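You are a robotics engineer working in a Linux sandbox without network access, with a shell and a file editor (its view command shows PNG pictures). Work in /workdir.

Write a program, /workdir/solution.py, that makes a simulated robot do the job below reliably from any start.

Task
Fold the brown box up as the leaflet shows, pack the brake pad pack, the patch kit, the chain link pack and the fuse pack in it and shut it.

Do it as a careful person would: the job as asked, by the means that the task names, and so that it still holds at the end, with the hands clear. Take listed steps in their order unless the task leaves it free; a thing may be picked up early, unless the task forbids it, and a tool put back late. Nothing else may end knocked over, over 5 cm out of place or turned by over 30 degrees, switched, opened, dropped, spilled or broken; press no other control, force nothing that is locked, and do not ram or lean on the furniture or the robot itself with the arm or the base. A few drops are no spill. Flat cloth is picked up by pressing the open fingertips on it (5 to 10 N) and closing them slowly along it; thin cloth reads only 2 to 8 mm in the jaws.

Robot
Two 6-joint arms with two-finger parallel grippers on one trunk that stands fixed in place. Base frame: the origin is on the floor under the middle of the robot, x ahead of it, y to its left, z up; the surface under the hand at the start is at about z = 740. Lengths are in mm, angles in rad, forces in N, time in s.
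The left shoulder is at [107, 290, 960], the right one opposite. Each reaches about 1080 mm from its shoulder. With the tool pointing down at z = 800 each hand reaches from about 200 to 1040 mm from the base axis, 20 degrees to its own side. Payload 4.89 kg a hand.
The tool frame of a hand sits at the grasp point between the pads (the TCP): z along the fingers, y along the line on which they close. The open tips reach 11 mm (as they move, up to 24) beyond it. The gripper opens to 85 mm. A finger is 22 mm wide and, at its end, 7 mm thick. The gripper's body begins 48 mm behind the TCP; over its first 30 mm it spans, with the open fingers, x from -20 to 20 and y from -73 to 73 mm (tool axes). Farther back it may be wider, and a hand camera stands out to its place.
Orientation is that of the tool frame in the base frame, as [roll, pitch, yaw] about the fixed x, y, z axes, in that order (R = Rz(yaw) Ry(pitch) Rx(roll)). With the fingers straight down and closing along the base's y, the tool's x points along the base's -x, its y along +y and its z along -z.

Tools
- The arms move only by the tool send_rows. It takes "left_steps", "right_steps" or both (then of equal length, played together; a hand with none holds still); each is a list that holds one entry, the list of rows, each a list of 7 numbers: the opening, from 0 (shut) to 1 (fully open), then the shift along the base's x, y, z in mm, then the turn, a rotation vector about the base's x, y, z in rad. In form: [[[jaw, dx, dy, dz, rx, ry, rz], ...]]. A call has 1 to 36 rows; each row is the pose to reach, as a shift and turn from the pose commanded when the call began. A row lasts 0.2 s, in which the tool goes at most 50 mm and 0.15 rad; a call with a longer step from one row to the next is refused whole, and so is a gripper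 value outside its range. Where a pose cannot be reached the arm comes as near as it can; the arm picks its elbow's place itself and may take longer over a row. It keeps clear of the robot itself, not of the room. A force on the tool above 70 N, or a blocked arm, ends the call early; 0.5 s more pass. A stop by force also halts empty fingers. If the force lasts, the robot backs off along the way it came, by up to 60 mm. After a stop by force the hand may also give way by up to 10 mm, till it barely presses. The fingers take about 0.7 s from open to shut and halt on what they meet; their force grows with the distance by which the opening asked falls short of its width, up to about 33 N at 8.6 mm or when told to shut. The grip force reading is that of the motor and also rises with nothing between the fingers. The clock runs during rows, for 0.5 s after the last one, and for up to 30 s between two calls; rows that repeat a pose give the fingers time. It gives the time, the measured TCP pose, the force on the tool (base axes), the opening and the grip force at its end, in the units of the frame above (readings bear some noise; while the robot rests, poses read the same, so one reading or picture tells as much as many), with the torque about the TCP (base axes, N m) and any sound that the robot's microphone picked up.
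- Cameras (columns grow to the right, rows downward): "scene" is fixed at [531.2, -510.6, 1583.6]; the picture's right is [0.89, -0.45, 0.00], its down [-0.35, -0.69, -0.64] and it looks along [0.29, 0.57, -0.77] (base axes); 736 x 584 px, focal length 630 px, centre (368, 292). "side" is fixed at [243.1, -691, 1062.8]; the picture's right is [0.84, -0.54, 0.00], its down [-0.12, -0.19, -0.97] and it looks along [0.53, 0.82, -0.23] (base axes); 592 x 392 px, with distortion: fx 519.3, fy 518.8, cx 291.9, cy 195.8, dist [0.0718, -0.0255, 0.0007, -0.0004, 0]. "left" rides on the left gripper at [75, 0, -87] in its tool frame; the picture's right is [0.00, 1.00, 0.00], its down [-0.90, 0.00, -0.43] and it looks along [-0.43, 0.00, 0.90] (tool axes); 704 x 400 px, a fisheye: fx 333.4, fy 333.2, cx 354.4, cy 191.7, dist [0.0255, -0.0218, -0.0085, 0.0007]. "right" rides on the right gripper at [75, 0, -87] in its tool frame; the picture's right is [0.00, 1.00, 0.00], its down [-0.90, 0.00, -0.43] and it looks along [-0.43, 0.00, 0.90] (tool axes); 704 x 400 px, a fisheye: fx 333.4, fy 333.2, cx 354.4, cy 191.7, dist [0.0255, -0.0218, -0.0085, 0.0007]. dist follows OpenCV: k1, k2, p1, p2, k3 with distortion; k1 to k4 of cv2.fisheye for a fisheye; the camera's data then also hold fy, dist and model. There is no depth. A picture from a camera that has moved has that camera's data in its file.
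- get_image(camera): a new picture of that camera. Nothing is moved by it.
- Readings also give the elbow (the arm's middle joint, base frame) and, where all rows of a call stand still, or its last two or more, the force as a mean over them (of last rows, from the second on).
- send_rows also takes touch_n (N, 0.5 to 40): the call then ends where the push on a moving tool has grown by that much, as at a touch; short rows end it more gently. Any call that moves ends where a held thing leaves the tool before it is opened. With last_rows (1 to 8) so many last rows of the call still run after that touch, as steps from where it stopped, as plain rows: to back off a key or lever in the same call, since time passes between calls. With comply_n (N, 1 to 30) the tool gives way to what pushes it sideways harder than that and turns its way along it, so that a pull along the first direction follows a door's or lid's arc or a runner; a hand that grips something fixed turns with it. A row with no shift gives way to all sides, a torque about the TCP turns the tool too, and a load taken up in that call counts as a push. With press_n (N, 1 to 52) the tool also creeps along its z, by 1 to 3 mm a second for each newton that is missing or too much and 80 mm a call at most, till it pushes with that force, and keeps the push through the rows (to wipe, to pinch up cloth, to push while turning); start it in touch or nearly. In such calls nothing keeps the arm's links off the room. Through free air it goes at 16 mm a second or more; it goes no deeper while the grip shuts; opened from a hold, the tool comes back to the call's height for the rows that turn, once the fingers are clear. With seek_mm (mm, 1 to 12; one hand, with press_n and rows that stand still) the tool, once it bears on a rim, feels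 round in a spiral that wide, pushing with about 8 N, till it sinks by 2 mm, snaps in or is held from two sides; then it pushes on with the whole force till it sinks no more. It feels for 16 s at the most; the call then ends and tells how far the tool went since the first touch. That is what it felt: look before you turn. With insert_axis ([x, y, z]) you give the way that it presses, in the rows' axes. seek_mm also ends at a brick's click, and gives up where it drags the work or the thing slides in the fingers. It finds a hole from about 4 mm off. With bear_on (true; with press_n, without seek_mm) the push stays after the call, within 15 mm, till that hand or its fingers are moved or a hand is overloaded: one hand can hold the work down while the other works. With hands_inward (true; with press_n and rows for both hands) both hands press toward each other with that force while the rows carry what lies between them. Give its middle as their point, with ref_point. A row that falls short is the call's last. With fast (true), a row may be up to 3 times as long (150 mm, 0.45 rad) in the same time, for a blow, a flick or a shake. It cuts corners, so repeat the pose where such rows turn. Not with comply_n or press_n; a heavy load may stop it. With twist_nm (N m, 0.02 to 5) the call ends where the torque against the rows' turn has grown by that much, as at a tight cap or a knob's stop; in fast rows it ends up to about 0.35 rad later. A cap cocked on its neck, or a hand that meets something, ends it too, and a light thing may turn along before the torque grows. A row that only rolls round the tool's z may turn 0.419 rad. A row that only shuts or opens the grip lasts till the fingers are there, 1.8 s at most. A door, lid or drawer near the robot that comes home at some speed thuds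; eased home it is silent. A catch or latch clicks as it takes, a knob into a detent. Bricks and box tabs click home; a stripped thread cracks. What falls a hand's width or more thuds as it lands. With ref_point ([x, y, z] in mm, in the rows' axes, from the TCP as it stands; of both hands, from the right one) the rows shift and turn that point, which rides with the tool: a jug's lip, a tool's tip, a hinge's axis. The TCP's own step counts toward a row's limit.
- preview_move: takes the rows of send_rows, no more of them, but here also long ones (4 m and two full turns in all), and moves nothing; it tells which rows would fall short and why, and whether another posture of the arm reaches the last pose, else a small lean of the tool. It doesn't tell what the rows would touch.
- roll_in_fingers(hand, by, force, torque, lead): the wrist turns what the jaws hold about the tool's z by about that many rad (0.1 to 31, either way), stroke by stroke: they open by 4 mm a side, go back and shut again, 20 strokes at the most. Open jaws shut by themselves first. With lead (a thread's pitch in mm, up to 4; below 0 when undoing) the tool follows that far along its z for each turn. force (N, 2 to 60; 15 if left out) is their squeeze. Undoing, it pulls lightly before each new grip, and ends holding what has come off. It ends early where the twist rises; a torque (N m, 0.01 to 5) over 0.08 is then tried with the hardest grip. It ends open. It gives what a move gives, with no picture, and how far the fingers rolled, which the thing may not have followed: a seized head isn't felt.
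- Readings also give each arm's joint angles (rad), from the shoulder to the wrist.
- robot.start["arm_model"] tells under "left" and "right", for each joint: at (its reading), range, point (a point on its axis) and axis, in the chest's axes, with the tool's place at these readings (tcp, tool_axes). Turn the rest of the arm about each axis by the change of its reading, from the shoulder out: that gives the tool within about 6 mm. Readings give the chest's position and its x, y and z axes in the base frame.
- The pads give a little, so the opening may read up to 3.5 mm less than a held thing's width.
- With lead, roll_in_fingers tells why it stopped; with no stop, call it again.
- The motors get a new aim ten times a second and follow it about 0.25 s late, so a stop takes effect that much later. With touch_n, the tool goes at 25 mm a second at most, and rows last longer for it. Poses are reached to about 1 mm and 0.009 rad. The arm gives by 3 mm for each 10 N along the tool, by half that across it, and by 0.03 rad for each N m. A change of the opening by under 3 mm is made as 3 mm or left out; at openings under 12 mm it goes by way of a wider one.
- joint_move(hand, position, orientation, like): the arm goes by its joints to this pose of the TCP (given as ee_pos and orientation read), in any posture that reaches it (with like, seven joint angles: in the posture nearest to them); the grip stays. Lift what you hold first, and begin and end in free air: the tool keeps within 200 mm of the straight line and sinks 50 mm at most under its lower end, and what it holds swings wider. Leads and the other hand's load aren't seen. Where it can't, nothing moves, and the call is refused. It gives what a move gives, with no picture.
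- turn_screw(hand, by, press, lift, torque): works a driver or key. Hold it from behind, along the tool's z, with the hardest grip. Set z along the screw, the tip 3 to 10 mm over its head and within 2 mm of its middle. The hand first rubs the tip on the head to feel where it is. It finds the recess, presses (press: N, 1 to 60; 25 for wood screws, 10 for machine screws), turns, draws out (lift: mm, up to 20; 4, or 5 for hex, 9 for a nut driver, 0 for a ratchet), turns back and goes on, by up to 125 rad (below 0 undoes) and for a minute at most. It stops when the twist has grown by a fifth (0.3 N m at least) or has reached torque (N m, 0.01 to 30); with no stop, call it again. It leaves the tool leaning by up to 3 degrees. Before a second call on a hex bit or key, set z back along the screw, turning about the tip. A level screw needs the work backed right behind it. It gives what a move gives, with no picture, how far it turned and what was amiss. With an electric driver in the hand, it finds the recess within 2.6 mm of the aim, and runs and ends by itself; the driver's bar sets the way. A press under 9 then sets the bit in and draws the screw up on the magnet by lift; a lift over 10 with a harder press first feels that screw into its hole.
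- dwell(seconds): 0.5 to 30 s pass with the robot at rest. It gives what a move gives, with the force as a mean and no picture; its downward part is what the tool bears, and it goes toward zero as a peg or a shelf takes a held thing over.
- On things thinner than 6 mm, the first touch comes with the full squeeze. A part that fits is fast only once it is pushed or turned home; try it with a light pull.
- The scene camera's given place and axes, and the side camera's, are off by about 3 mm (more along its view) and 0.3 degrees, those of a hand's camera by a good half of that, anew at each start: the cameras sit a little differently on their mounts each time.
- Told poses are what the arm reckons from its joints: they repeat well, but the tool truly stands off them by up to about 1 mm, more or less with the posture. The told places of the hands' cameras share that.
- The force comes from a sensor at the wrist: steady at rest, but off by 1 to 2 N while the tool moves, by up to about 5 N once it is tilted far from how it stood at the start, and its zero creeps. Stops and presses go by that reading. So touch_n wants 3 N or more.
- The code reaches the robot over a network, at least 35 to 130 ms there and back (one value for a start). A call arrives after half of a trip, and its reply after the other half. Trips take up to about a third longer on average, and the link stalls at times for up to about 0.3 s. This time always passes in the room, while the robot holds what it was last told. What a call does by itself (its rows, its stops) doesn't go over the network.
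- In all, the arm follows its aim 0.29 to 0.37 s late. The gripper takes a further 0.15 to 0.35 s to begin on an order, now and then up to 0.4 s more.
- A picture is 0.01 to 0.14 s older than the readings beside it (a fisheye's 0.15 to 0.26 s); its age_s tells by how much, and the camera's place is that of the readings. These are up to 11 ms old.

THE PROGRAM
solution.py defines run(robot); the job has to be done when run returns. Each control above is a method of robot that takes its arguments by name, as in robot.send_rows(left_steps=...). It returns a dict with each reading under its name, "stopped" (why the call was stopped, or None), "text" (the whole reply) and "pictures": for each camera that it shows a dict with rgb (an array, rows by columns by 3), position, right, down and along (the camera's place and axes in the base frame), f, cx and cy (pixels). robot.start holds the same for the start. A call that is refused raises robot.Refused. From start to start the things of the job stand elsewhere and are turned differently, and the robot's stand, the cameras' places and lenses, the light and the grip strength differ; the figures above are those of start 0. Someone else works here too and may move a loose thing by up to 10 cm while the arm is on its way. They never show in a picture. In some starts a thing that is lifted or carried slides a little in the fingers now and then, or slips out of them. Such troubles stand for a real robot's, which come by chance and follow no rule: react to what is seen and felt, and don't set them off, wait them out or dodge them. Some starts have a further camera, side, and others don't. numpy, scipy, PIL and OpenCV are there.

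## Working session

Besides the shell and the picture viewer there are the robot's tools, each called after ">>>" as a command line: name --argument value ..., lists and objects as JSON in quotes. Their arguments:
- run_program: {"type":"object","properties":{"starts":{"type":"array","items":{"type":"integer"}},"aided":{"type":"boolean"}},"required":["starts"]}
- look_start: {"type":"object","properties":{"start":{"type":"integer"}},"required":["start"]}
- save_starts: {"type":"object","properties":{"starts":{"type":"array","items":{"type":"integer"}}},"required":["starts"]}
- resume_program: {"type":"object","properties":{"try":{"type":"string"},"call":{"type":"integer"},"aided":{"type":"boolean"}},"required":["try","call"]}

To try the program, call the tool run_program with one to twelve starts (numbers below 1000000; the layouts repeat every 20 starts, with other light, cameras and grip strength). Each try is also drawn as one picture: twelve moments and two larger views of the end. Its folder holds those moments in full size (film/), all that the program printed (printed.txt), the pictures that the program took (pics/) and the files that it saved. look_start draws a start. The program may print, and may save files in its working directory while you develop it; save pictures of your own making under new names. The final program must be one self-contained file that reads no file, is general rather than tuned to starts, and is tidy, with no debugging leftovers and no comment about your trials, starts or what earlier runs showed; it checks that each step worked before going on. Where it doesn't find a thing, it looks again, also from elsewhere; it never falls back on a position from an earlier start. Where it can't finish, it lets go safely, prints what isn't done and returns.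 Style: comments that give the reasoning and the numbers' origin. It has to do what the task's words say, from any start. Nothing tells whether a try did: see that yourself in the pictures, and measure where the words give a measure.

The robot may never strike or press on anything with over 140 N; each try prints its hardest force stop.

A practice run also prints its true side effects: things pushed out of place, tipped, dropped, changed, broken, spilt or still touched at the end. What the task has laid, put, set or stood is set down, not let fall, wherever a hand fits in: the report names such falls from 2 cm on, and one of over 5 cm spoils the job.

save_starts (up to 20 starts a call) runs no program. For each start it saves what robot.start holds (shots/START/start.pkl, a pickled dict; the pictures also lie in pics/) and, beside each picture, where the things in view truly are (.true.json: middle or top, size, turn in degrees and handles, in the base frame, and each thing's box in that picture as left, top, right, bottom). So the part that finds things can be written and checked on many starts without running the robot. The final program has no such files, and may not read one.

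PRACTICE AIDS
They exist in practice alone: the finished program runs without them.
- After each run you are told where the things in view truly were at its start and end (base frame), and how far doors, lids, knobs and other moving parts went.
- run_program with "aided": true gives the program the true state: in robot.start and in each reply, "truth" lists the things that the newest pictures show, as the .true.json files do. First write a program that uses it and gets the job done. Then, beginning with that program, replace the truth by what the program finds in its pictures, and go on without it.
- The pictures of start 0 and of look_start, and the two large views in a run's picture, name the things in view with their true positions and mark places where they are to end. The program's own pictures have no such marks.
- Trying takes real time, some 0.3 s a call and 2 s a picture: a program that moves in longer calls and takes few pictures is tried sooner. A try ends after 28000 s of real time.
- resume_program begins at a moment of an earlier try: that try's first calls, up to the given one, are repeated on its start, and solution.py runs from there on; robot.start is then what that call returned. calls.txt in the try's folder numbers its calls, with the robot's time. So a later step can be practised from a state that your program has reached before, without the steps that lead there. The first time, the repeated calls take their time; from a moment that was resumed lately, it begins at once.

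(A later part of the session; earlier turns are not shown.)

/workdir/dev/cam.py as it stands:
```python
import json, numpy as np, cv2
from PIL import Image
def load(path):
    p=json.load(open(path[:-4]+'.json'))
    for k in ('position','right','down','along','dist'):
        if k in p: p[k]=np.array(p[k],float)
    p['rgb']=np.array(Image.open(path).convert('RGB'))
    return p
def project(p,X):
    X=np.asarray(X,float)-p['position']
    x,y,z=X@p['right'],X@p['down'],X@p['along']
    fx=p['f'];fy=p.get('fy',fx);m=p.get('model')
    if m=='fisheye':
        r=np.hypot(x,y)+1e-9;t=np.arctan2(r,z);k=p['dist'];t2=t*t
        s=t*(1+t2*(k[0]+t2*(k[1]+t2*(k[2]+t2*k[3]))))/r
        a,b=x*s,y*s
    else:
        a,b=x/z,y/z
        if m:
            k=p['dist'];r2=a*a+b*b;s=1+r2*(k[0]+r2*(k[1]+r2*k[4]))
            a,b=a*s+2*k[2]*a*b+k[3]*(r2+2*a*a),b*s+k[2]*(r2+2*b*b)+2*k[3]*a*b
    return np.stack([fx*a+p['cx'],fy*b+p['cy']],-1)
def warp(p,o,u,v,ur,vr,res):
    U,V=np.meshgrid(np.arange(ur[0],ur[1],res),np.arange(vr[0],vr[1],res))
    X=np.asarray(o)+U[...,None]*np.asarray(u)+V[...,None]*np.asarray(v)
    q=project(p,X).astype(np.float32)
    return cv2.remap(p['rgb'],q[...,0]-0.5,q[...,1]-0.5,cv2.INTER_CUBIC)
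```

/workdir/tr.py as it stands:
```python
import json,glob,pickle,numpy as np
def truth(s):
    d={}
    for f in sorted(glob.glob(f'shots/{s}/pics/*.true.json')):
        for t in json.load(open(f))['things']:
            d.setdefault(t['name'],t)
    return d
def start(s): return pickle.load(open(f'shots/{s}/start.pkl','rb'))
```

```bash
cd /workdir && cat src/e_job.py
```

```text
# ------------------------------------------------------------------------------------------------
# The job
# ------------------------------------------------------------------------------------------------

TRIES = 4
CLEAR = 110         # the fingertips' height on the way
OVER_LID = 270      # the same for the right hand while the lid stands up
CREEP = 6           # s; a crease that is held this long stays at 0.6 of the angle it was bent to

# A pinning hand: where it presses, how its camera is headed, how it leans, and how hard it presses.
# It leans away from the working hand, and the working hand's push passes between its fingertips.
Pin = namedtuple('Pin', 'hand u v camera lean force height opening', defaults=(45, CARD, OPEN))


class Job:
    def __init__(self, robot):
        self.robot, self.arms = robot, Arms(robot)
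        self.cameras, self.packs = {}, {}
        self.box = self.place = self.wall = self.pinned = None

    def at(self, u, v, z, axes, opening=0.0, offset=(0, 0)):
        return tip_pose(self.box, (u, v, z), axes, opening, offset)

    def travel(self, hand, goal):
        lid_is_up = hand == RIGHT and self.box is not None and self.box.folds['back wall'] > 5
        self.arms.travel(hand, goal, TABLE.origin[2] + (OVER_LID if lid_is_up else CLEAR))

    def go_home(self, hand):
        """Stand out of the other hand's way, with the camera on the box."""
        if hand == LEFT:
            self.travel(hand, self.at(-40, 190, 170, tool_axes(180), OPEN))
        elif self.box.folds['back wall'] > 5:
            self.travel(hand, self.at(-40, -290, OVER_LID, tool_axes(180), OPEN))
        else:
            on_lid = self.pinned is not None and self.pinned.v < -HALF_V
            self.travel(hand, self.at(-40, -400 if on_lid else -230, 170, tool_axes(180), OPEN))

    # ---- looking -------------------------------------------------------------------------------

    def picture(self, hand):
        picture = self.robot.get_image(camera=hand)['pictures'][hand]
        if hand not in self.cameras:
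            self.cameras[hand] = Camera(picture)
        return View(picture, self.cameras[hand])

    def survey(self):
        """Find the blank, the packs, the table's front edge and the wall, and choose where to work."""
        views = []
        # From high over the table's front, then from farther out. The left hand stays well right of
        # where it starts, because the wall is not known yet.
        for stations in (((400, 280, 180), (420, -120, 180)), ((600, 250, 150), (620, -150, 210)),
                         ((720, 220, 200), (750, -150, 160))):
            for hand, (x, y, camera) in zip((RIGHT, LEFT), stations[::-1]):
                self.arms.travel(hand, tip_pose(TABLE, (x, y, 300), tool_axes(camera), OPEN), TABLE.origin[2] + 300)
                views.append(self.picture(hand))
            fit = fit_box(views, spot_box(views, Box(TABLE.world((650, 50, 0)), 0), 400, 180), {}, level=True)
            self.box = fit.box
            for name in PACKS:
                self.see_pack(name, views)
            if fit.share > 0.4 and len(self.packs) == len(PACKS):
                break
        require(fit.share > 0.4, 'the flat blank is nowhere to be seen')
        level = self.box.origin[2]
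        front_edge, contrast = find_table_edge(views, 0, np.arange(self.box.origin[0] - 60, 200, -2.5),
                                               np.arange(-400, 560, 10.0), level)
        if contrast < 0.025:    # not seen: all that is known is that the box's floor lies on the table
            front_edge = self.box.origin[0] - HALF_U - 25
        leftmost = max([self.box.origin[1] + 200] + [pack.corners()[:, 1].max() for pack in self.packs.values()])
        left_edge, contrast = find_table_edge(views, 1, np.arange(leftmost, 900, 2.5),
                                              np.arange(front_edge, front_edge + 500, 10.0), level)
        # The wall stands 22 mm beyond the table's left edge.
        self.wall = left_edge + 20 if contrast > 0.025 else max(leftmost + 60, 560)
        self.place = choose_place(self.box, self.packs.values(), self.arms.shoulder, front_edge, self.wall)

    def calibrate(self):
        """Find how the hand cameras sit: views of the flat blank from turned hands must agree."""
        views = []
        for hand, sign in ((LEFT, 1), (RIGHT, -1)):
            for u, v, camera in ((-30, 130 * sign - 60, 180 - 90 * sign), (20, 60 * sign - 75, 180 + 50 * sign)):
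                self.travel(hand, self.at(u, v, 190, tool_axes(camera), OPEN))
                views.append(self.picture(hand))
            self.go_home(hand)
            views.append(self.picture(hand))
        for camera in self.cameras.values():
            camera.mount = np.zeros(6)
        fit = fit_box(views, spot_box(views, self.box, 130, 45), {}, cameras=list(self.cameras.values()))
        require(fit.share > 0.7, 'the views of the blank do not agree')
        self.box = fit.box
        for camera, mount in fit.mounts.items():
            camera.mount = mount

    def see_box(self, views):
        """Take the box's place from these pictures, if they show it well enough."""
        loose = {name: 4 for name, angle in self.box.folds.items() if angle}
        fit = max((fit_box(views, guess, loose) for guess in (self.box, spot_box(views, self.box, 130, 45))),
                  key=lambda fit: fit.matched)
        if fit.share < 0.4 or fit.spread > 1.5:
            return False
        self.box = Box(fit.box.origin, fit.box.yaw, self.box.folds)
        return True

    def look(self, hand):
        view = self.picture(hand)
        require(self.see_box([view]), 'the box is not where it was')
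        return view

    def regain_box(self):
        """Find the box again, from higher and higher up with both hands."""
        for height in (OVER_LID, OVER_LID + 100):
            for hand, v in ((RIGHT, -250), (LEFT, 150)):
                self.travel(hand, self.at(-40, v, height, tool_axes(180), OPEN))
            if self.see_box([self.picture(hand) for hand in OTHER]):
                return
        raise Trouble('the box is nowhere to be seen')

    def see_pack(self, name, views, tolerance=1.5):
        """Take a pack's place from the picture that shows it best, if one shows it well enough."""
        def in_reach(place):
            return np.linalg.norm(place[:2] - self.arms.shoulder[LEFT]) < REACH + 170

        table = self.box.origin[2]
        pack, error, view = min(((*find_pack(view, name, table, in_reach), view) for view in views),
                                key=lambda found: found[1])
        if pack is not None and (np.abs(self.box.local(pack.origin)[:2]) < (HALF_U, HALF_V)).all():
            pack, error = find_pack(view, name, table + CARD, in_reach)
        if error < tolerance:
            self.packs[name] = pack
        return error < tolerance

    def measure_fold(self, view, name):
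        return self.box.folds[name]

    def check_fold(self, hand, name, least):
        """Look at a crease that has just been bent."""
        self.go_home(hand)
        angle = self.measure_fold(self.look(hand), name)
        self.box = self.box.folded({name: angle})
        require(angle >= least, f'the {name} stands at {angle:.0f} degrees')

    # ---- holding and placing the box -------------------------------------------------------------

    def pin(self, pin, witness=None):
        """Press the box on the table, and then measure where it lies: now it cannot move any more."""
        if self.pinned == pin:
            return
        self.unpin()
        self.pinned = pin
        self.go_home(OTHER[pin.hand])
        axes = tool_axes(pin.camera, pin.lean)
        low_edge = (-FINGER_HALF_WIDTH * np.sign(round(axes[2, 0], 3)), 0)
        self.travel(pin.hand, self.at(pin.u, pin.v, WALL_HEIGHT + 14, axes, pin.opening, low_edge))
        touched = self.arms.move(pin.hand, [self.at(pin.u, pin.v, pin.height - 7, axes, pin.opening, low_edge)],
                                 step=5, touch_n=4)
        height = self.box.local(self.arms.tip(pin.hand, low_edge))[2]
        require(touched and abs(height - pin.height) < 7, f'the {pin.hand} hand did not land on the box')
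        self.arms.stay(pin.hand, 4, press_n=pin.force, bear_on=True, insert_axis=[0, 0, -1])
        expected = self.box
        self.look(witness or OTHER[pin.hand])
        require(math.dist(self.box.local(expected.world((pin.u, pin.v, 0)))[:2], (pin.u, pin.v)) < 8
                and abs(wrapped(self.box.yaw - expected.yaw)) < 5, 'the box has been moved')
        return height

    def unpin(self):
        if self.pinned:
            hand, self.pinned = self.pinned.hand, None
            self.arms.rise(hand, self.box.origin[2] + WALL_HEIGHT + 14)
            self.go_home(hand)

    def slide_to_place(self):
        """Draw the box over the table under the left fingertips, which grip card better than the table does."""
        height = self.pin(Pin(LEFT, 0, 0, 180, (0, 0), force=15))
        self.box = Box(self.box.origin + UP * (height - CARD), self.box.yaw, self.box.folds)
        goal = Box((*self.place.origin[:2], self.box.origin[2]), self.place.yaw, self.box.folds)
        hand = self.arms.aim[LEFT]
        self.arms.move(LEFT, [Pose(goal.world(self.box.local(hand.position)), goal.axes @ self.box.axes.T @ hand.axes, OPEN)],
                       step=8, turn=0.04, press_n=15)
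        self.box = goal
        self.unpin()
        self.go_home(RIGHT)
        self.look(LEFT)
        require(self.is_in_place(), 'the box did not follow')

    def is_in_place(self):
        return (math.dist(self.box.origin[:2], self.place.origin[:2]) < 25
                and abs(wrapped(self.box.yaw - self.place.yaw)) < 8)

    # ---- folding -------------------------------------------------------------------------------

    def lift_panel(self, hand, name, camera, at_crease):
        """Raise a flat panel by its edge, as no finger gets under it.

        The shut fingers are pressed on the cut edge and friction takes it along their arc. Returns the
        poses for the fingers' inner face, by its distance out from the crease and its height.
        """
        panel, axes = PANELS[name], tool_axes(camera)
        crease, length = np.array(at_crease, float), panel.length

        def finger(out, z):
            return self.at(*(crease + panel.out * (out + FINGER_HALF_WIDTH)), z, axes)

        if self.box.folds[name] > 30:   # a finger already fits behind it
            self.travel(hand, finger(length + 5, 8))
            return finger
        # The edge is 3 mm high, so the height is felt nearby, on the card: beside it there may be no table.
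        self.travel(hand, finger(-FINGER_HALF_WIDTH, 14))
        require(self.arms.move(hand, [finger(-FINGER_HALF_WIDTH, -3)], step=2, touch_n=3), f'the {name} was not felt')
        low = self.box.local(self.arms.tip(hand))[2] - CARD + 0.4
        self.arms.move(hand, [finger(0, 28), finger(length + 8, 28)], step=20)
        self.arms.settle(hand)
        self.arms.move(hand, [finger(length + 8, low)], step=4, touch_n=6)
        require(self.box.local(self.arms.tip(hand))[2] < low + 1.5, f'something lies beside the {name}')
        touched = self.arms.move(hand, [finger(length - 12, low)], step=3, touch_n=12)
        slip = (self.box.local(self.arms.tip(hand))[:2] - crease) @ panel.out - FINGER_HALF_WIDTH - length
        require(touched and abs(slip) < 6, f'the edge of the {name} was not felt')
        crease += panel.out * slip
        # An arc 8 mm too tight presses with about 25 N through the arm's give.
        arc = [finger((length - 8) * heading(a)[0] - 1.5 * heading(a / 2)[1], low + (length - 8 + a / 25) * heading(a)[1])
               for a in (0, *range(0, 71, 5))]
        self.arms.move(hand, arc, step=8)
        self.arms.wait(2)
        # Let go, the panel stays at about 40 degrees, and the fingers go down behind it.
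        self.arms.move(hand, [finger(0.3 * length, length + 12), finger(length + 5, length + 8), finger(length + 5, 8)], step=15)
        return finger

    def fold_panel(self, name, hand, camera, at_crease, pin, deepest, rest):
        """Bend a panel to `deepest` so that it springs back to about `rest`."""
        self.pin(pin)
        finger, length = self.lift_panel(hand, name, camera, at_crease), PANELS[name].length

        def on_panel(angle):
            """The fingers' lower corner on the panel's outer face, near its edge."""
            along = heading(angle)
            return finger(0.82 * length * along[0] + 1.5 * along[1], 1.5 + 0.82 * length * along[1] - 1.5 * along[0])

        self.arms.move(hand, [finger(0.83 * length, 8), finger(0.66 * length, 0.3 * length), finger(0.42 * length, 0.55 * length),
                              *map(on_panel, (*range(90, deepest, 10), deepest))], step=6)
        self.arms.wait(CREEP)
        self.arms.move(hand, [*map(on_panel, range(deepest - 20, rest - 25, -15)), finger(0.75 * length, 0.8 * length)], step=12)
        self.box = self.box.folded({name: rest})
        self.check_fold(hand, name, rest - 12)

    def fold_ear(self, name, hand, pin):
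        """Sweep an ear inward with one finger, and pinch it on toward its side wall."""
        self.pin(pin)
        su, sv = np.sign(PANELS[name].hinge)
        axes = tool_axes(90 * sv)

        def finger(inward, beyond, opening):
            """The inner pad `inward` of the side wall, the fingers' middle `beyond` the ear's crease."""
            return self.at(su * (HALF_U - inward + opening / 2), sv * (83.3 + beyond), 18, axes, opening)

        # Folding the side has bent its ears up to 20 degrees outward, so the fingers start beyond that.
        self.travel(hand, finger(-38, 42, 0))
        # The pinch bends the ear to about 150 degrees, while the outer finger backs the side wall.
        self.arms.move(hand, [finger(-14, 42, 0), finger(10, 42, 50), finger(25, 32, 50), finger(34, 12, 50), finger(34, -15, 50),
                              finger(32, -33, 44), *[finger(25, -33, 26.5)] * 3], step=6)
        self.arms.wait(CREEP)
        self.arms.move(hand, [finger(gap, -33, gap + 1.5) for gap in (*range(25, 66, 5), 65, 65)] + [finger(66, -33, 72)], step=20)
        self.box = self.box.folded({name: 90})
        self.check_fold(hand, name, 75)

    def raise_front(self, pin):
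        """Double the inner wall back, and haul the front wall up by the ridge that this leaves."""
        self.pin(pin)
        finger = self.lift_panel(LEFT, 'inner wall', 90, (0, 142))
        self.arms.move(LEFT, [finger(40, 8), finger(32, 15), finger(20, 24), finger(0, 26), finger(-26, 26)], step=6)
        self.arms.wait(4)
        self.arms.move(LEFT, [finger(10, 26)], step=12)
        self.box = self.box.folded({'inner wall': 75})
        self.check_fold(LEFT, 'inner wall', 55)

        def ridge(angle, opening=0.0):
            """The fingers on the inner wall, 23.5 mm over its crease, which swings 55.6 mm from the floor's."""
< truncated lines 276-290 >
...s home."""
        self.pin(pin)

        def outer_pad(v, z, tilt, opening):
            # The hand leans to the near side to leave the wall's far part free for the other hand.
            return self.at(-48, v, z, turned((-tilt, 0, 0)) @ tool_axes(180, (-12, 0)), opening, (0, opening / 2))

        # The outer finger pushes the front wall upright while the tilted inner one turns the inner wall down.
        self.travel(LEFT, outer_pad(165, 46, 35, 39))
        self.arms.move(LEFT, [outer_pad(v, z, 35, 39) for v, z in ((150, 42), (130, 41), (115, 40), (100, 39), (87, 38))], step=6)
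        for v, z, tilt, opening in ((87.5, 32, 27, 39), (87.5, 27, 18, 37), (87.5, 24, 10, 32), (87.5, 22, 4, 22),
                                    (87.5, 20, 0, 14), (86.5, 20, 0, 8)):
            self.arms.move(LEFT, [outer_pad(v, z, tilt, opening)] * 3, step=6, turn=0.05)
        # The left hand's pinch holds the box now.
        self.pinned = None
        self.arms.rise(RIGHT, self.box.origin[2] + WALL_HEIGHT + 14)
        axes = tool_axes(270, (0, -12))
        self.travel(RIGHT, self.at(66, 81, 66, axes))
        self.arms.move(RIGHT, [self.at(66, 81, 38, axes)], step=2, touch_n=38)
        clicked = 'click' in self.arms.reply['text']
        self.arms.rise(RIGHT, self.box.origin[2] + WALL_HEIGHT + 25)
        self.go_home(RIGHT)
        self.arms.stay(LEFT, 5, opening=34)
        self.arms.rise(LEFT, self.box.origin[2] + CLEAR)
        require(clicked, 'the tabs did not click home')
        self.box = self.box.folded({'front wall': 90, 'wall top': 83, 'inner wall': 97})
        self.check_fold(LEFT, 'front wall', 82)

    def raise_lid(self, pin):
        """Haul the lid up by its flap, which creases the back wall."""
        self.pin(pin)

        def flap(angle):
            """The fingers on the flap, 15.5 mm from its crease, which swings 212.7 mm from the floor's."""
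            lean = 0.4 * angle
            return self.at(-45, -HALF_V - 212.7 * heading(angle)[0] + 15.5 * heading(lean)[1],
                           1.5 + 212.7 * heading(angle)[1] + 15.5 * heading(lean)[0], tool_axes(180, (0, lean)))

        self.travel(RIGHT, self.at(-45, -306, 17, tool_axes(180), 55))
        self.arms.move(RIGHT, [flap(0)] * 6)
        require(self.arms.measured(RIGHT).opening > 0.8, 'the fingers missed the flap')
        self.box = self.box.folded({'back wall': 50})
        self.arms.move(RIGHT, list(map(flap, range(4, 97, 4))), step=15)
        self.arms.wait(CREEP)
        self.arms.move(RIGHT, [*map(flap, range(92, 59, -4)), *[flap(60)._replace(opening=60)] * 4], step=15)
        hand = self.arms.aim[RIGHT]
        self.arms.move(RIGHT, [hand._replace(position=hand.position - 70 * hand.axes[:, 2])])
        self.go_home(RIGHT)
        self.unpin()
        self.check_fold(LEFT, 'back wall', 25)

    # ---- packing -------------------------------------------------------------------------------

    def obstacles(self, name):
        return [pack for other, pack in self.packs.items() if other != name]

    def look_down_on(self, point, height):
        """A picture from over a point, or from as near to that as the wall and the arm's reach allow."""
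        shoulder, place = self.arms.shoulder[LEFT], np.array(point[:2], float)
        place[0] = max(place[0], 380)
        while wall_gap(place, shoulder, self.wall) < 25:
            place[1] -= 5
        while np.linalg.norm(place - shoulder) > REACH - 20:
            place[0] -= 5
        self.travel(LEFT, tip_pose(Frame((*place, self.box.origin[2]), 0), UP * height, tool_axes(180), OPEN))
        return self.picture(LEFT)

    def locate_pack(self, name):
        """Look where the pack was; failing that in the box, and then over the table from high up."""
        stations = [(self.packs[name].origin, 140)] if name in self.packs else []
        stations += [(self.box.world((40, 0, 0)), 160)] + [((x, 330), 290) for x in (420, 600, 780)]
        for number, (point, height) in enumerate(stations):
            if self.see_pack(name, [self.look_down_on(point, height)], 1.5 if number < 2 else 2.5):
                if number:
                    self.see_pack(name, [self.look_down_on(self.packs[name].origin, 140)])
                return self.packs[name]
        raise Trouble(f'the {name} is nowhere to be seen')

    def pick(self, name):
        """Take a pack between the left fingers; returns the grip."""
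        for _ in range(TRIES):
            pack = self.packs[name]
            grip = choose_grip(pack, self.obstacles(name) + box_walls(self.box), self.arms.shoulder[LEFT], self.wall)
            opening = min(OPEN, grip.width + 2 * GRIP_PLAY)
            self.travel(LEFT, tip_pose(pack, UP * (WALL_HEIGHT + 14), grip.axes, OPEN))
            # A last look from close by, for accuracy and because the pack may have been moved meanwhile.
            if not self.see_pack(name, [self.picture(LEFT)], 2.5):
                self.locate_pack(name)
            moved, pack = pack, self.packs[name]
            turn = wrapped(pack.yaw - moved.yaw, 180)
            if math.dist(pack.origin, moved.origin) < 12 and abs(turn) < 12 and (pack.size == moved.size).all():
                break
        else:
            raise Trouble(f'the {name} is not where it was')
        pack = Pack(pack.origin, moved.yaw + turn, pack.size)
        # The TCP's height is that for the shut fingers, which reach farther than the open ones.
        down = tip_pose(pack, UP * (GRIP_HEIGHT - 11 * -abs(grip.axes[2, 0]) / 2), grip.axes, grip.width)._replace(opening=opening)
        self.arms.move(LEFT, [raised(down, pack.size[2] + 8)] * 4)
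        require(not self.arms.move(LEFT, [down], step=5, touch_n=5), f'a finger landed on something at the {name}')
        self.arms.stay(LEFT, 6, opening=0)
        self.check_grip(name, grip)
        return grip, pack.local(self.arms.measured(LEFT).position)[2]

    def check_grip(self, name, grip):
        require(abs(self.arms.measured(LEFT).opening - grip.width + 1.5) < 4.5, f'the {name} is not in the fingers')

    def put(self, name, grip, height, inside):
        """Set the held pack down in the box, or before it. `height` is the TCP's over the pack's underside."""
        size = self.packs[name].size

        def over(spot, gap):
            """Of the two ways round, the one with the camera toward the robot, or leaning over the box."""
            poses = [Pose(spot.origin + UP * gap + turned(UP * yaw) @ offset, turned(UP * yaw) @ grip.axes, 0)
                     for yaw in (spot.yaw, spot.yaw + 180)]
            return max(poses, key=lambda pose: pose.axes[:, 0] @ self.box.axes @ (-1, 1, 0))

        offset = -grip.axes[:, 2] * tip_length(grip.width) * (1, 1, 0) + UP * height
        spot = choose_spot(name, size, self.box, self.obstacles(name), inside)
        # The pack is carried just over the walls, so that it would not fall far.
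        self.arms.travel(LEFT, over(spot, WALL_HEIGHT + 12), self.box.origin[2] + WALL_HEIGHT + 22)
        self.check_grip(name, grip)
        before = self.box
        if self.see_box([self.picture(LEFT)]):
            self.follow_box(before)
            spot = choose_spot(name, size, self.box, self.obstacles(name), inside)
            self.arms.move(LEFT, [over(spot, WALL_HEIGHT + 12)])
        self.packs[name] = spot
        self.arms.move(LEFT, [over(spot, -4)], step=5, touch_n=4)
        self.check_grip(name, grip)
        require(self.arms.measured(LEFT).position[2] - spot.origin[2] - height < 14, f'the {name} met something')
        self.arms.stay(LEFT, 5, opening=grip.width + 5)
        self.arms.rise(LEFT, self.box.origin[2] + CLEAR)

    def follow_box(self, before):
        """The packs in the box have gone along with it."""
        for name, pack in self.packs.items():
            if lies_within(pack, before, -10):
                self.packs[name] = Pack(self.box.world(before.local(pack.origin)),
                                        pack.yaw + self.box.yaw - before.yaw, pack.size)

    def stow(self, name):
        """Bring a pack into the box. From an awkward place it is first set down before the box."""
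        for _ in range(TRIES):
            pack = self.locate_pack(name)
            if lies_within(pack, self.box) and pack.size[2] < 44:
                return
            grip, height = self.pick(name)
            self.put(name, grip, height, inside=grip.direct)
        raise Trouble(f'the {name} does not lie in the box')

    # ---- shutting ------------------------------------------------------------------------------

    def shut(self):
        """Push the lid over with the right hand, while the left steadies the box and then guides the flap in."""
        self.go_home(LEFT)
        self.look(LEFT)
        self.pin(Pin(LEFT, 0, 84, 90, (0, 50), force=15, height=WALL_HEIGHT, opening=0), witness=LEFT)

        def front_finger(v, z, lean, corner=0):
            return self.at(0, v, z, tool_axes(180, (0, -lean)), OPEN, (0, OPEN / 2 + corner))

        def on_lid(back_wall, lid, distance, lean, corner=7):
            """The front finger on the lid's outer face, `distance` from its crease."""
            wall, along = heading(back_wall), heading(back_wall + lid)
            return front_finger(-HALF_V - 49 * wall[0] - distance * along[0] - along[1],
                                1.5 + 49 * wall[1] + distance * along[1] - along[0], lean, corner)

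        # The hand leans more than the lid does, so that only a fingertip touches it.
        self.travel(RIGHT, front_finger(-330, 115, 60, 7))
        self.arms.move(RIGHT, [on_lid(35, 0, 130, 60), on_lid(50, 0, 115, 58), on_lid(65, 0, 100, 48), on_lid(78, 0, 88, 38),
                               on_lid(90, 0, 80, 30), *[on_lid(90, lid, 79, 28) for lid in (10, 20, 30, 40, 50, 55)],
                               on_lid(90, 66, 79, 28, 0)], step=9, turn=0.08)

        def left_edge(v, z, lean, edge):
            return self.at(0, v, z, tool_axes(90, (0, lean)), 0, (edge * FINGER_HALF_WIDTH, 0))

        # The flap is about to come down where the left hand is. The right hand's rear finger now
        # stands behind the back wall and keeps the box from sliding.
        self.pinned = None
        self.arms.move(LEFT, [raised(self.arms.aim[LEFT], 14)], step=10)
        self.arms.settle(LEFT)
        self.arms.move(LEFT, [left_edge(130, 64, 50, 1)], step=10)
        self.arms.move(RIGHT, [on_lid(90, 70, 78, 28, 0)], step=5)
        # The left fingers press the flap back behind the front wall, and it slides down along them.
        self.arms.move(LEFT, [left_edge(120, 58, 10, -1)])
        self.arms.settle(LEFT)
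        self.arms.move(LEFT, [left_edge(73.5, 58, 10, -1)], step=5)
        self.arms.move(RIGHT, [front_finger(-13, 72, 28), front_finger(-13, 61, 28)], step=3)
        self.arms.move(LEFT, [left_edge(100, 62, 10, -1), left_edge(120, 100, 10, -1)], step=8)
        self.arms.move(RIGHT, [front_finger(-13, 50, 28)], step=3)
        self.arms.wait(CREEP)
        clear = raised(self.arms.aim[RIGHT], 20)
        self.arms.move(RIGHT, [clear, clear._replace(position=clear.position - 80 * clear.axes[:, 2])], step=8)
        self.box = self.box.folded({'back wall': 90, 'lid': 90, 'flap': 90})
        self.go_home(RIGHT)
        self.check_fold(LEFT, 'lid', 84)

    # ---- the whole -----------------------------------------------------------------------------

    def let_go(self):
        """Set down what is held, and take both hands up and away from the box."""
        self.pinned = None
        for hand in OTHER:
            pose = self.arms.measured(hand)
            if self.arms.aim[hand].opening == 0 and pose.opening > 15:
                self.arms.move(hand, [raised(self.arms.aim[hand], -100)], step=5, touch_n=4)
            if pose.opening > 0.8 and self.arms.aim[hand].opening < pose.opening:
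                self.arms.stay(hand, 5, opening=min(OPEN, pose.opening + 8))
            self.arms.rise(hand, TABLE.origin[2] + CLEAR)

    def do(self, what, step, *arguments):
        """Do a step; if it goes wrong, let go, see how things lie now and do it again."""
        for attempt in range(TRIES):
            try:
                if attempt:
                    self.let_go()
                if attempt and self.place:
                    self.regain_box()
                if self.place and step != self.slide_to_place and not self.is_in_place():
                    self.slide_to_place()
                return step(*arguments)
            except (Trouble, self.robot.Refused) as trouble:
                print(f'{what}: {trouble}')
        raise Trouble(what)

    def steps(self):
        """The job in the leaflet's order. A side or wing is bent to the crease's end stop to stay upright."""
        left_pin, right_pin = Pin(LEFT, 0, 45, 90, (0, 20)), Pin(RIGHT, 0, -45, 270, (0, -20))
        return [
            ('find the blank', self.survey),
            ('slide the blank into reach', self.slide_to_place),
            ('calibrate the cameras', self.calibrate),
            ('fold the near side', self.fold_panel, 'near side', RIGHT, 180, (-HALF_U, -10), Pin(LEFT, 45, 0, 90, (0, 25)), 158, 88),
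            ('fold the far side', self.fold_panel, 'far side', LEFT, 180, (HALF_U, 10), Pin(RIGHT, -60, -30, 180, (-20, 0)), 158, 88),
            ('fold the near back ear', self.fold_ear, 'near back ear', RIGHT, left_pin),
            ('fold the far back ear', self.fold_ear, 'far back ear', RIGHT, left_pin),
            ('fold the near front ear', self.fold_ear, 'near front ear', LEFT, right_pin),
            ('fold the far front ear', self.fold_ear, 'far front ear', LEFT, right_pin),
            ('raise the front wall', self.raise_front, right_pin),
            ('latch the inner wall', self.latch_front, right_pin),
            ('fold the near wing', self.fold_panel, 'near wing', RIGHT, 180, (-92, -230), Pin(LEFT, 40, -220, 270, (0, 25)), 160, 90),
            ('fold the far wing', self.fold_panel, 'far wing', RIGHT, 180, (92, -240), Pin(LEFT, -55, -200, 180, (-15, 0)), 160, 90),
            # The flap keeps its spring: that presses it on the front wall and holds the lid shut.
            ('fold the flap', self.fold_panel, 'flap', RIGHT, 270, (0, -298.7), Pin(LEFT, 0, -170, 270, (0, 20)), 110, 60),
            ('raise the lid', self.raise_lid, Pin(LEFT, 0, 25, 90, (0, 25), force=25)),
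            *[(f'pack the {name}', self.stow, name) for name in PACKS],
            ('shut the lid', self.shut),
        ]


def run(robot):
    job = Job(robot)
    steps = job.steps()
    for number, step in enumerate(steps):
        try:
            job.do(*step)
        except Trouble:
            print('Not done:', ', '.join(later[0] for later in steps[number:]))
            try:
                job.let_go()
            except (Trouble, robot.Refused) as trouble:
                print(f'Could not take the hands away: {trouble}')
            return
    print('The box is folded, packed and shut.')
```

```bash
cd /workdir && sed -n 270,295p src/e_job.py; cat lg; cat dev/lib0.py | head -120; cat dev/vt.py | head -80
```

```text
        self.arms.move(LEFT, [finger(10, 26)], step=12)
        self.box = self.box.folded({'inner wall': 75})
        self.check_fold(LEFT, 'inner wall', 55)

        def ridge(angle, opening=0.0):
            """The fingers on the inner wall, 23.5 mm over its crease, which swings 55.6 mm from the floor's."""
            lean = angle / 9
            return self.at(0, HALF_V + 55.6 * heading(angle)[0] - 23.5 * heading(lean)[1], 25 + 55.6 * heading(angle)[1],
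                           tool_axes(180, (0, -lean)), opening)

        self.travel(LEFT, self.at(0, 146, 25, tool_axes(180), 50))
        self.arms.move(LEFT, [self.at(0, 144, 25, tool_axes(180))] * 6)
        require(self.arms.measured(LEFT).opening > 0.8, 'the fingers missed the inner wall')
        self.arms.move(LEFT, [*map(ridge, range(5, 91, 5)), ridge(94)])
        self.arms.wait(5)
        self.arms.move(LEFT, [*map(ridge, (85, 75, 65)), *[ridge(65)._replace(opening=60)] * 4])
        self.arms.rise(LEFT, self.box.origin[2] + CLEAR + 30)
        self.box = self.box.folded({'front wall': 51, 'inner wall': 36})

    def latch_front(self, pin):
        """Roll the inner wall down over the ears with the left hand; the right presses its tabs home."""
        self.pin(pin)

        def outer_pad(v, z, tilt, opening):
            # The hand leans to the near side to leave the wall's far part free for the other hand.
            return self.at(-48, v, z, turned((-tilt, 0, 0)) @ tool_axes(180, (-12, 0)), opening, (0, opening / 2))
#!/bin/bash
d=$(ls -d /workdir/runs/* | tail -1); grep -v "force on the tool changed" $d/log.txt | cut -c1-${1:-220}
import json, math, time
import numpy as np
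import cv2
from scipy.spatial.transform import Rotation as Rot

def rpy2R(o): return Rot.from_euler('xyz', o).as_matrix()
def rv(v): return Rot.from_rotvec(v).as_matrix()
def logR(R): return Rot.from_matrix(R).as_rotvec()
def unit(v):
    v = np.asarray(v, float); return v / np.linalg.norm(v)
def frame(z, x):
    z = unit(z); x = np.asarray(x, float); x = unit(x - z * (x @ z))
    return np.column_stack([x, np.cross(z, x), z])

class Rig:
    def __init__(s, robot):
        s.r = robot; s.last = robot.start
        s.p = {}; s.R = {}; s.jaw = {}
        for h in ('left', 'right'):
            s.sync(h); s.jaw[h] = min(1.0, s.last[h + '_opening'] / 85.0)
    def sync(s, h):
        s.p[h] = np.array(s.last[h + '_ee_pos'], float); s.R[h] = rpy2R(s.last[h + '_orientation'])
    def pos(s, h): return np.array(s.last[h + '_ee_pos'], float)
    def force(s, h): return np.array(s.last[h + '_force'], float)
    def dens(s, h, way, step, turn):
        out = []; p, R, j = s.p[h], s.R[h], s.jaw[h]
        for w in way:
            q = p if w[0] is None else np.asarray(w[0], float)
            Q = R if w[1] is None else w[1]
            j = j if len(w) < 3 or w[2] is None else w[2]
            d = logR(Q @ R.T)
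            n = max(1, math.ceil(max(np.linalg.norm(q - p) / step, np.linalg.norm(d) / turn)))
            out += [(p + (q - p) * i / n, rv(d * i / n) @ R, j) for i in range(1, n + 1)]
            p, R = q, Q
        return out
    def go(s, left=None, right=None, step=40, turn=0.14, again=0, **kw):
        P = {h: s.dens(h, w, step, turn) for h, w in (('left', left), ('right', right)) if w}
        n = max(len(v) for v in P.values())
        for v in P.values(): v += [v[-1]] * (n - len(v))
        for a in range(0, n, 36):
            args = {h + '_steps': [[[float(j)] + [float(x) for x in p - s.p[h]] + [float(x) for x in logR(R @ s.R[h].T)] for p, R, j in v[a:a + 36]]] for h, v in P.items()}
            s.last = s.r.send_rows(**args, **kw)
            for h, v in P.items():
                s.p[h], s.R[h], s.jaw[h] = v[a:a + 36][-1]
                if s.last['stopped'] or kw.get('press_n') or kw.get('comply_n'): s.sync(h)
            if s.last['stopped']:
                print('STOP', s.last['stopped'])
                if 'left the tool' in s.last['stopped'] and again < 3:
                    import re
                    k = a + int(re.search(r'row (\d+)', s.last['stopped']).group(1)) - 1
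                    return s.go(**{h: v[k:] for h, v in P.items()}, step=step, turn=turn, again=again + 1, **kw)
                break
        return s.last
    def pic(s, cam):
        r = s.r.get_image(camera=cam); s.rep = r
        return r['pictures'][cam]

Z = np.array([0, 0, 1.])
def ext(w):
    return 11 + math.sqrt(57.5 ** 2 - (37 - (85.4 - w) / 2) ** 2) - 44
class Box:
    def __init__(s, c, yaw):
        s.o = np.array([c[0], c[1], 740.]); s.yaw = yaw; s.R = rv([0, 0, yaw])
    def P(s, u, v, z): return s.o + s.R @ np.array([u, v, z], float)
    def D(s, u, v, z): return s.R @ np.array([u, v, z], float)
    def inv(s, p): return s.R.T @ (np.asarray(p, float) - s.o)
def tr(rep):
    t = rep.get('truth', [])
    if isinstance(t, dict): t = t['things']
    return {x['name']: x for x in t}
def truebox(rep):
    T = tr(rep); b = T['brown box']; c = np.array(b['centre'][:2])
    yaw = math.radians(b['yaw'] + 180); yaw = (yaw + math.pi) % (2 * math.pi) - math.pi
    return Box(c, yaw)
def angs(rep):
    T = tr(rep)
    s = ' '.join('%s=%.0f' % (''.join(w[0] for w in n.split()[2:]) + n[-1], t['now']) for n, t in sorted(T.items()) if 'now' in t and 'brown' in n)
    if 'brown box' in T: s += ' box %s %s tilt %s' % (T['brown box']['centre'], T['brown box']['yaw'], T['brown box'].get('tilt'))
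    return s
def tcp(tip, R, w=0): return np.asarray(tip, float) - R[:, 2] * ext(w)
import builtins
_LOG = open('log.txt', 'w', buffering=1)
def print(*a): builtins.print(*a, file=_LOG)
np.set_printoptions(suppress=True, linewidth=200)
def ang(rep, *keys):
    T = tr(rep)
    s = ' '.join('%s=%s' % (k, ('%.1f' % T['brown box ' + k]['now']) if 'brown box ' + k in T else '?') for k in keys)
    if 'brown box' in T: s += ' box %s %s t%s' % (T['brown box']['centre'], T['brown box']['yaw'], T['brown box'].get('tilt'))
    return s

def truebox(rep, old=None):
    T = tr(rep)
    if 'brown box' not in T: return old
    b = T['brown box']; c = np.array(b['centre'][:2])
    yaw = math.radians(b['yaw'] + 180); yaw = (yaw + math.pi) % (2 * math.pi) - math.pi
    M = {'back wall': (0, -86.5), 'front wall': (0, 86.5), 'left side': (96.5, 0), 'right side': (-96.5, 0)}
    A = [(0, 0)]; Bp = [c]
    for k, m in M.items():
        if 'brown box ' + k in T: A.append(m); Bp.append(T['brown box ' + k]['pivot'][:2])
    A = np.array(A, float); Bp = np.array(Bp, float)
    if len(A) >= 3:
        a = A - A.mean(0); q = Bp - Bp.mean(0)
        y2 = math.atan2((a[:, 0] * q[:, 1] - a[:, 1] * q[:, 0]).sum(), (a * q).sum())
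        yaw = float(np.clip(y2, yaw - 0.008, yaw + 0.008))
    R = rv([0, 0, yaw])[:2, :2]
    return Box((Bp - A @ R.T).mean(0), yaw)
SH = {'right side': 'Sn', 'left side': 'Sf', 'right front ear': 'Enf', 'left front ear': 'Eff', 'right back ear': 'Enb', 'left back ear': 'Efb', 'front wall': 'FW', 'wall top': 'WT', 'inner wall': 'IW', 'back wall': 'BW', 'lid': 'LID', 'lid flap': 'FL', 'right lid wing': 'Wn', 'left lid wing': 'Wf'}
def allang(rep):
    T = tr(rep)
    s = ' '.join('%s=%.0f' % (v, T['brown box ' + k]['now']) for k, v in SH.items() if 'brown box ' + k in T and abs(T['brown box ' + k]['now']) > 0.7)
    if 'brown box' in T: s += ' |%d %d %d y%d t%s' % (*T['brown box']['centre'], (T['brown box']['yaw'] + 360) % 360 - 180, T['brown box'].get('tilt'))
    return s
OTHER = {'left': 'right', 'right': 'left'}
class Job(Rig):
    def __init__(s, robot):
        Rig.__init__(s, robot); s.B = truebox(robot.start)
    def upd(s): s.B = truebox(s.last, s.B)
    def tip(s, h):
        return s.B.inv(s.pos(h) + rpy2R(s.last[h + '_orientation'])[:, 2] * ext(min(85.4, max(0, s.last[h + '_opening']))))
    def log(s, tag, h):
import sys,time; sys.path[:0]=['.','dev']
from tr import truth
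from cam import load
exec(open('src/a_model.py').read()+open('src/b_vision.py').read())
from PIL import Image
np.set_printoptions(suppress=True,precision=1,linewidth=200)
EDGE=[525,375,425,525,375,325,430,330,525,375,325,525,425,525,430,480,375,480,425,325]
WALL=[600,600,650,600,700,650,700,650,650,600,700,650,650,600,600,600,700,600,600,600]
def draw(view,box,packs=()):
    im=(255*(view.picture['rgb']/255.)**.75).astype(np.uint8).copy()
    for n,(a,s) in box.placements().items():
        cv2.polylines(im,[np.round((view.project(RIMS[n][0]@a[:,:2].T+s)-.5)*8).astype(np.int32)],True,(0,200,255),1,cv2.LINE_AA,3)
    m=find_marks(view,box,3)
    for p in m.pixels: cv2.circle(im,tuple((p-.5).round().astype(int).tolist()),1,(255,0,0),-1)
    for p in packs:
        cv2.polylines(im,[cv2.convexHull(np.round((view.project(p.corners())-.5)*8).astype(np.int32))],True,(255,0,255),1,cv2.LINE_AA,3)
    return im
def tile(ims,cols,out='v/b.png',scale=1):
    ims=[cv2.resize(i,None,fx=scale,fy=scale,interpolation=cv2.INTER_AREA) for i in ims]
    ims+= [0*ims[0]]*(-len(ims)%cols)
    Image.fromarray(np.vstack([np.hstack(ims[i:i+cols]) for i in range(0,len(ims),cols)])).save(out)
if __name__=='__main__':
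  for s in range(20):
    T=truth(s); b=T['brown box']; t0=time.time()
    ps=[load(f'shots/{s}/pics/000_{c}.png') for c in ('left','right')]
    vs=[View(p,Camera(p)) for p in ps]
    g=spot_box(vs,Box((650,50,740),0),400,180); t1=time.time()
    f=fit_box(vs,g,{},level=True); t2=time.time()
    line='%2d coarse %s %.0f fit %s %.1f n%d sh%.2f sp%.2f |'%(s,(g.origin-b['centre'])[:2],wrapped(g.yaw-b['yaw']-180),f.box.origin-b['centre']+[0,0,1],wrapped(f.box.yaw-b['yaw']-180),f.matched,f.share,f.spread)
    for n in PACKS:
        p,e=min((find_pack(v,n,740,lambda p:np.hypot(p[0]-60,p[1]-420)<1050) for v in vs),key=lambda x:x[1])
        line+=' -' if p is None else ' %.0f/%.0f/e%.1f%s'%(np.linalg.norm((p.origin-T[n]['centre'])[:2]),wrapped(p.yaw-T[n]['yaw'],180),e,'' if p.size[2]<25 else 'S')
    ex=find_table_edge(vs,0,np.arange(f.box.origin[0]-60,200,-2.5),np.arange(-400,560,10.),740)
    ey=find_table_edge(vs[:1],1,np.arange(450,900,2.5),np.arange(ex[0],ex[0]+500,10.),740)
    print(line,'edge %.0f (%.3f) left %.0f (%.3f)'%(ex[0]-EDGE[s],ex[1],ey[0]-WALL[s],ey[1]),'t %.1f %.1f %.1f'%(t1-t0,t2-t1,time.time()-t2))
```

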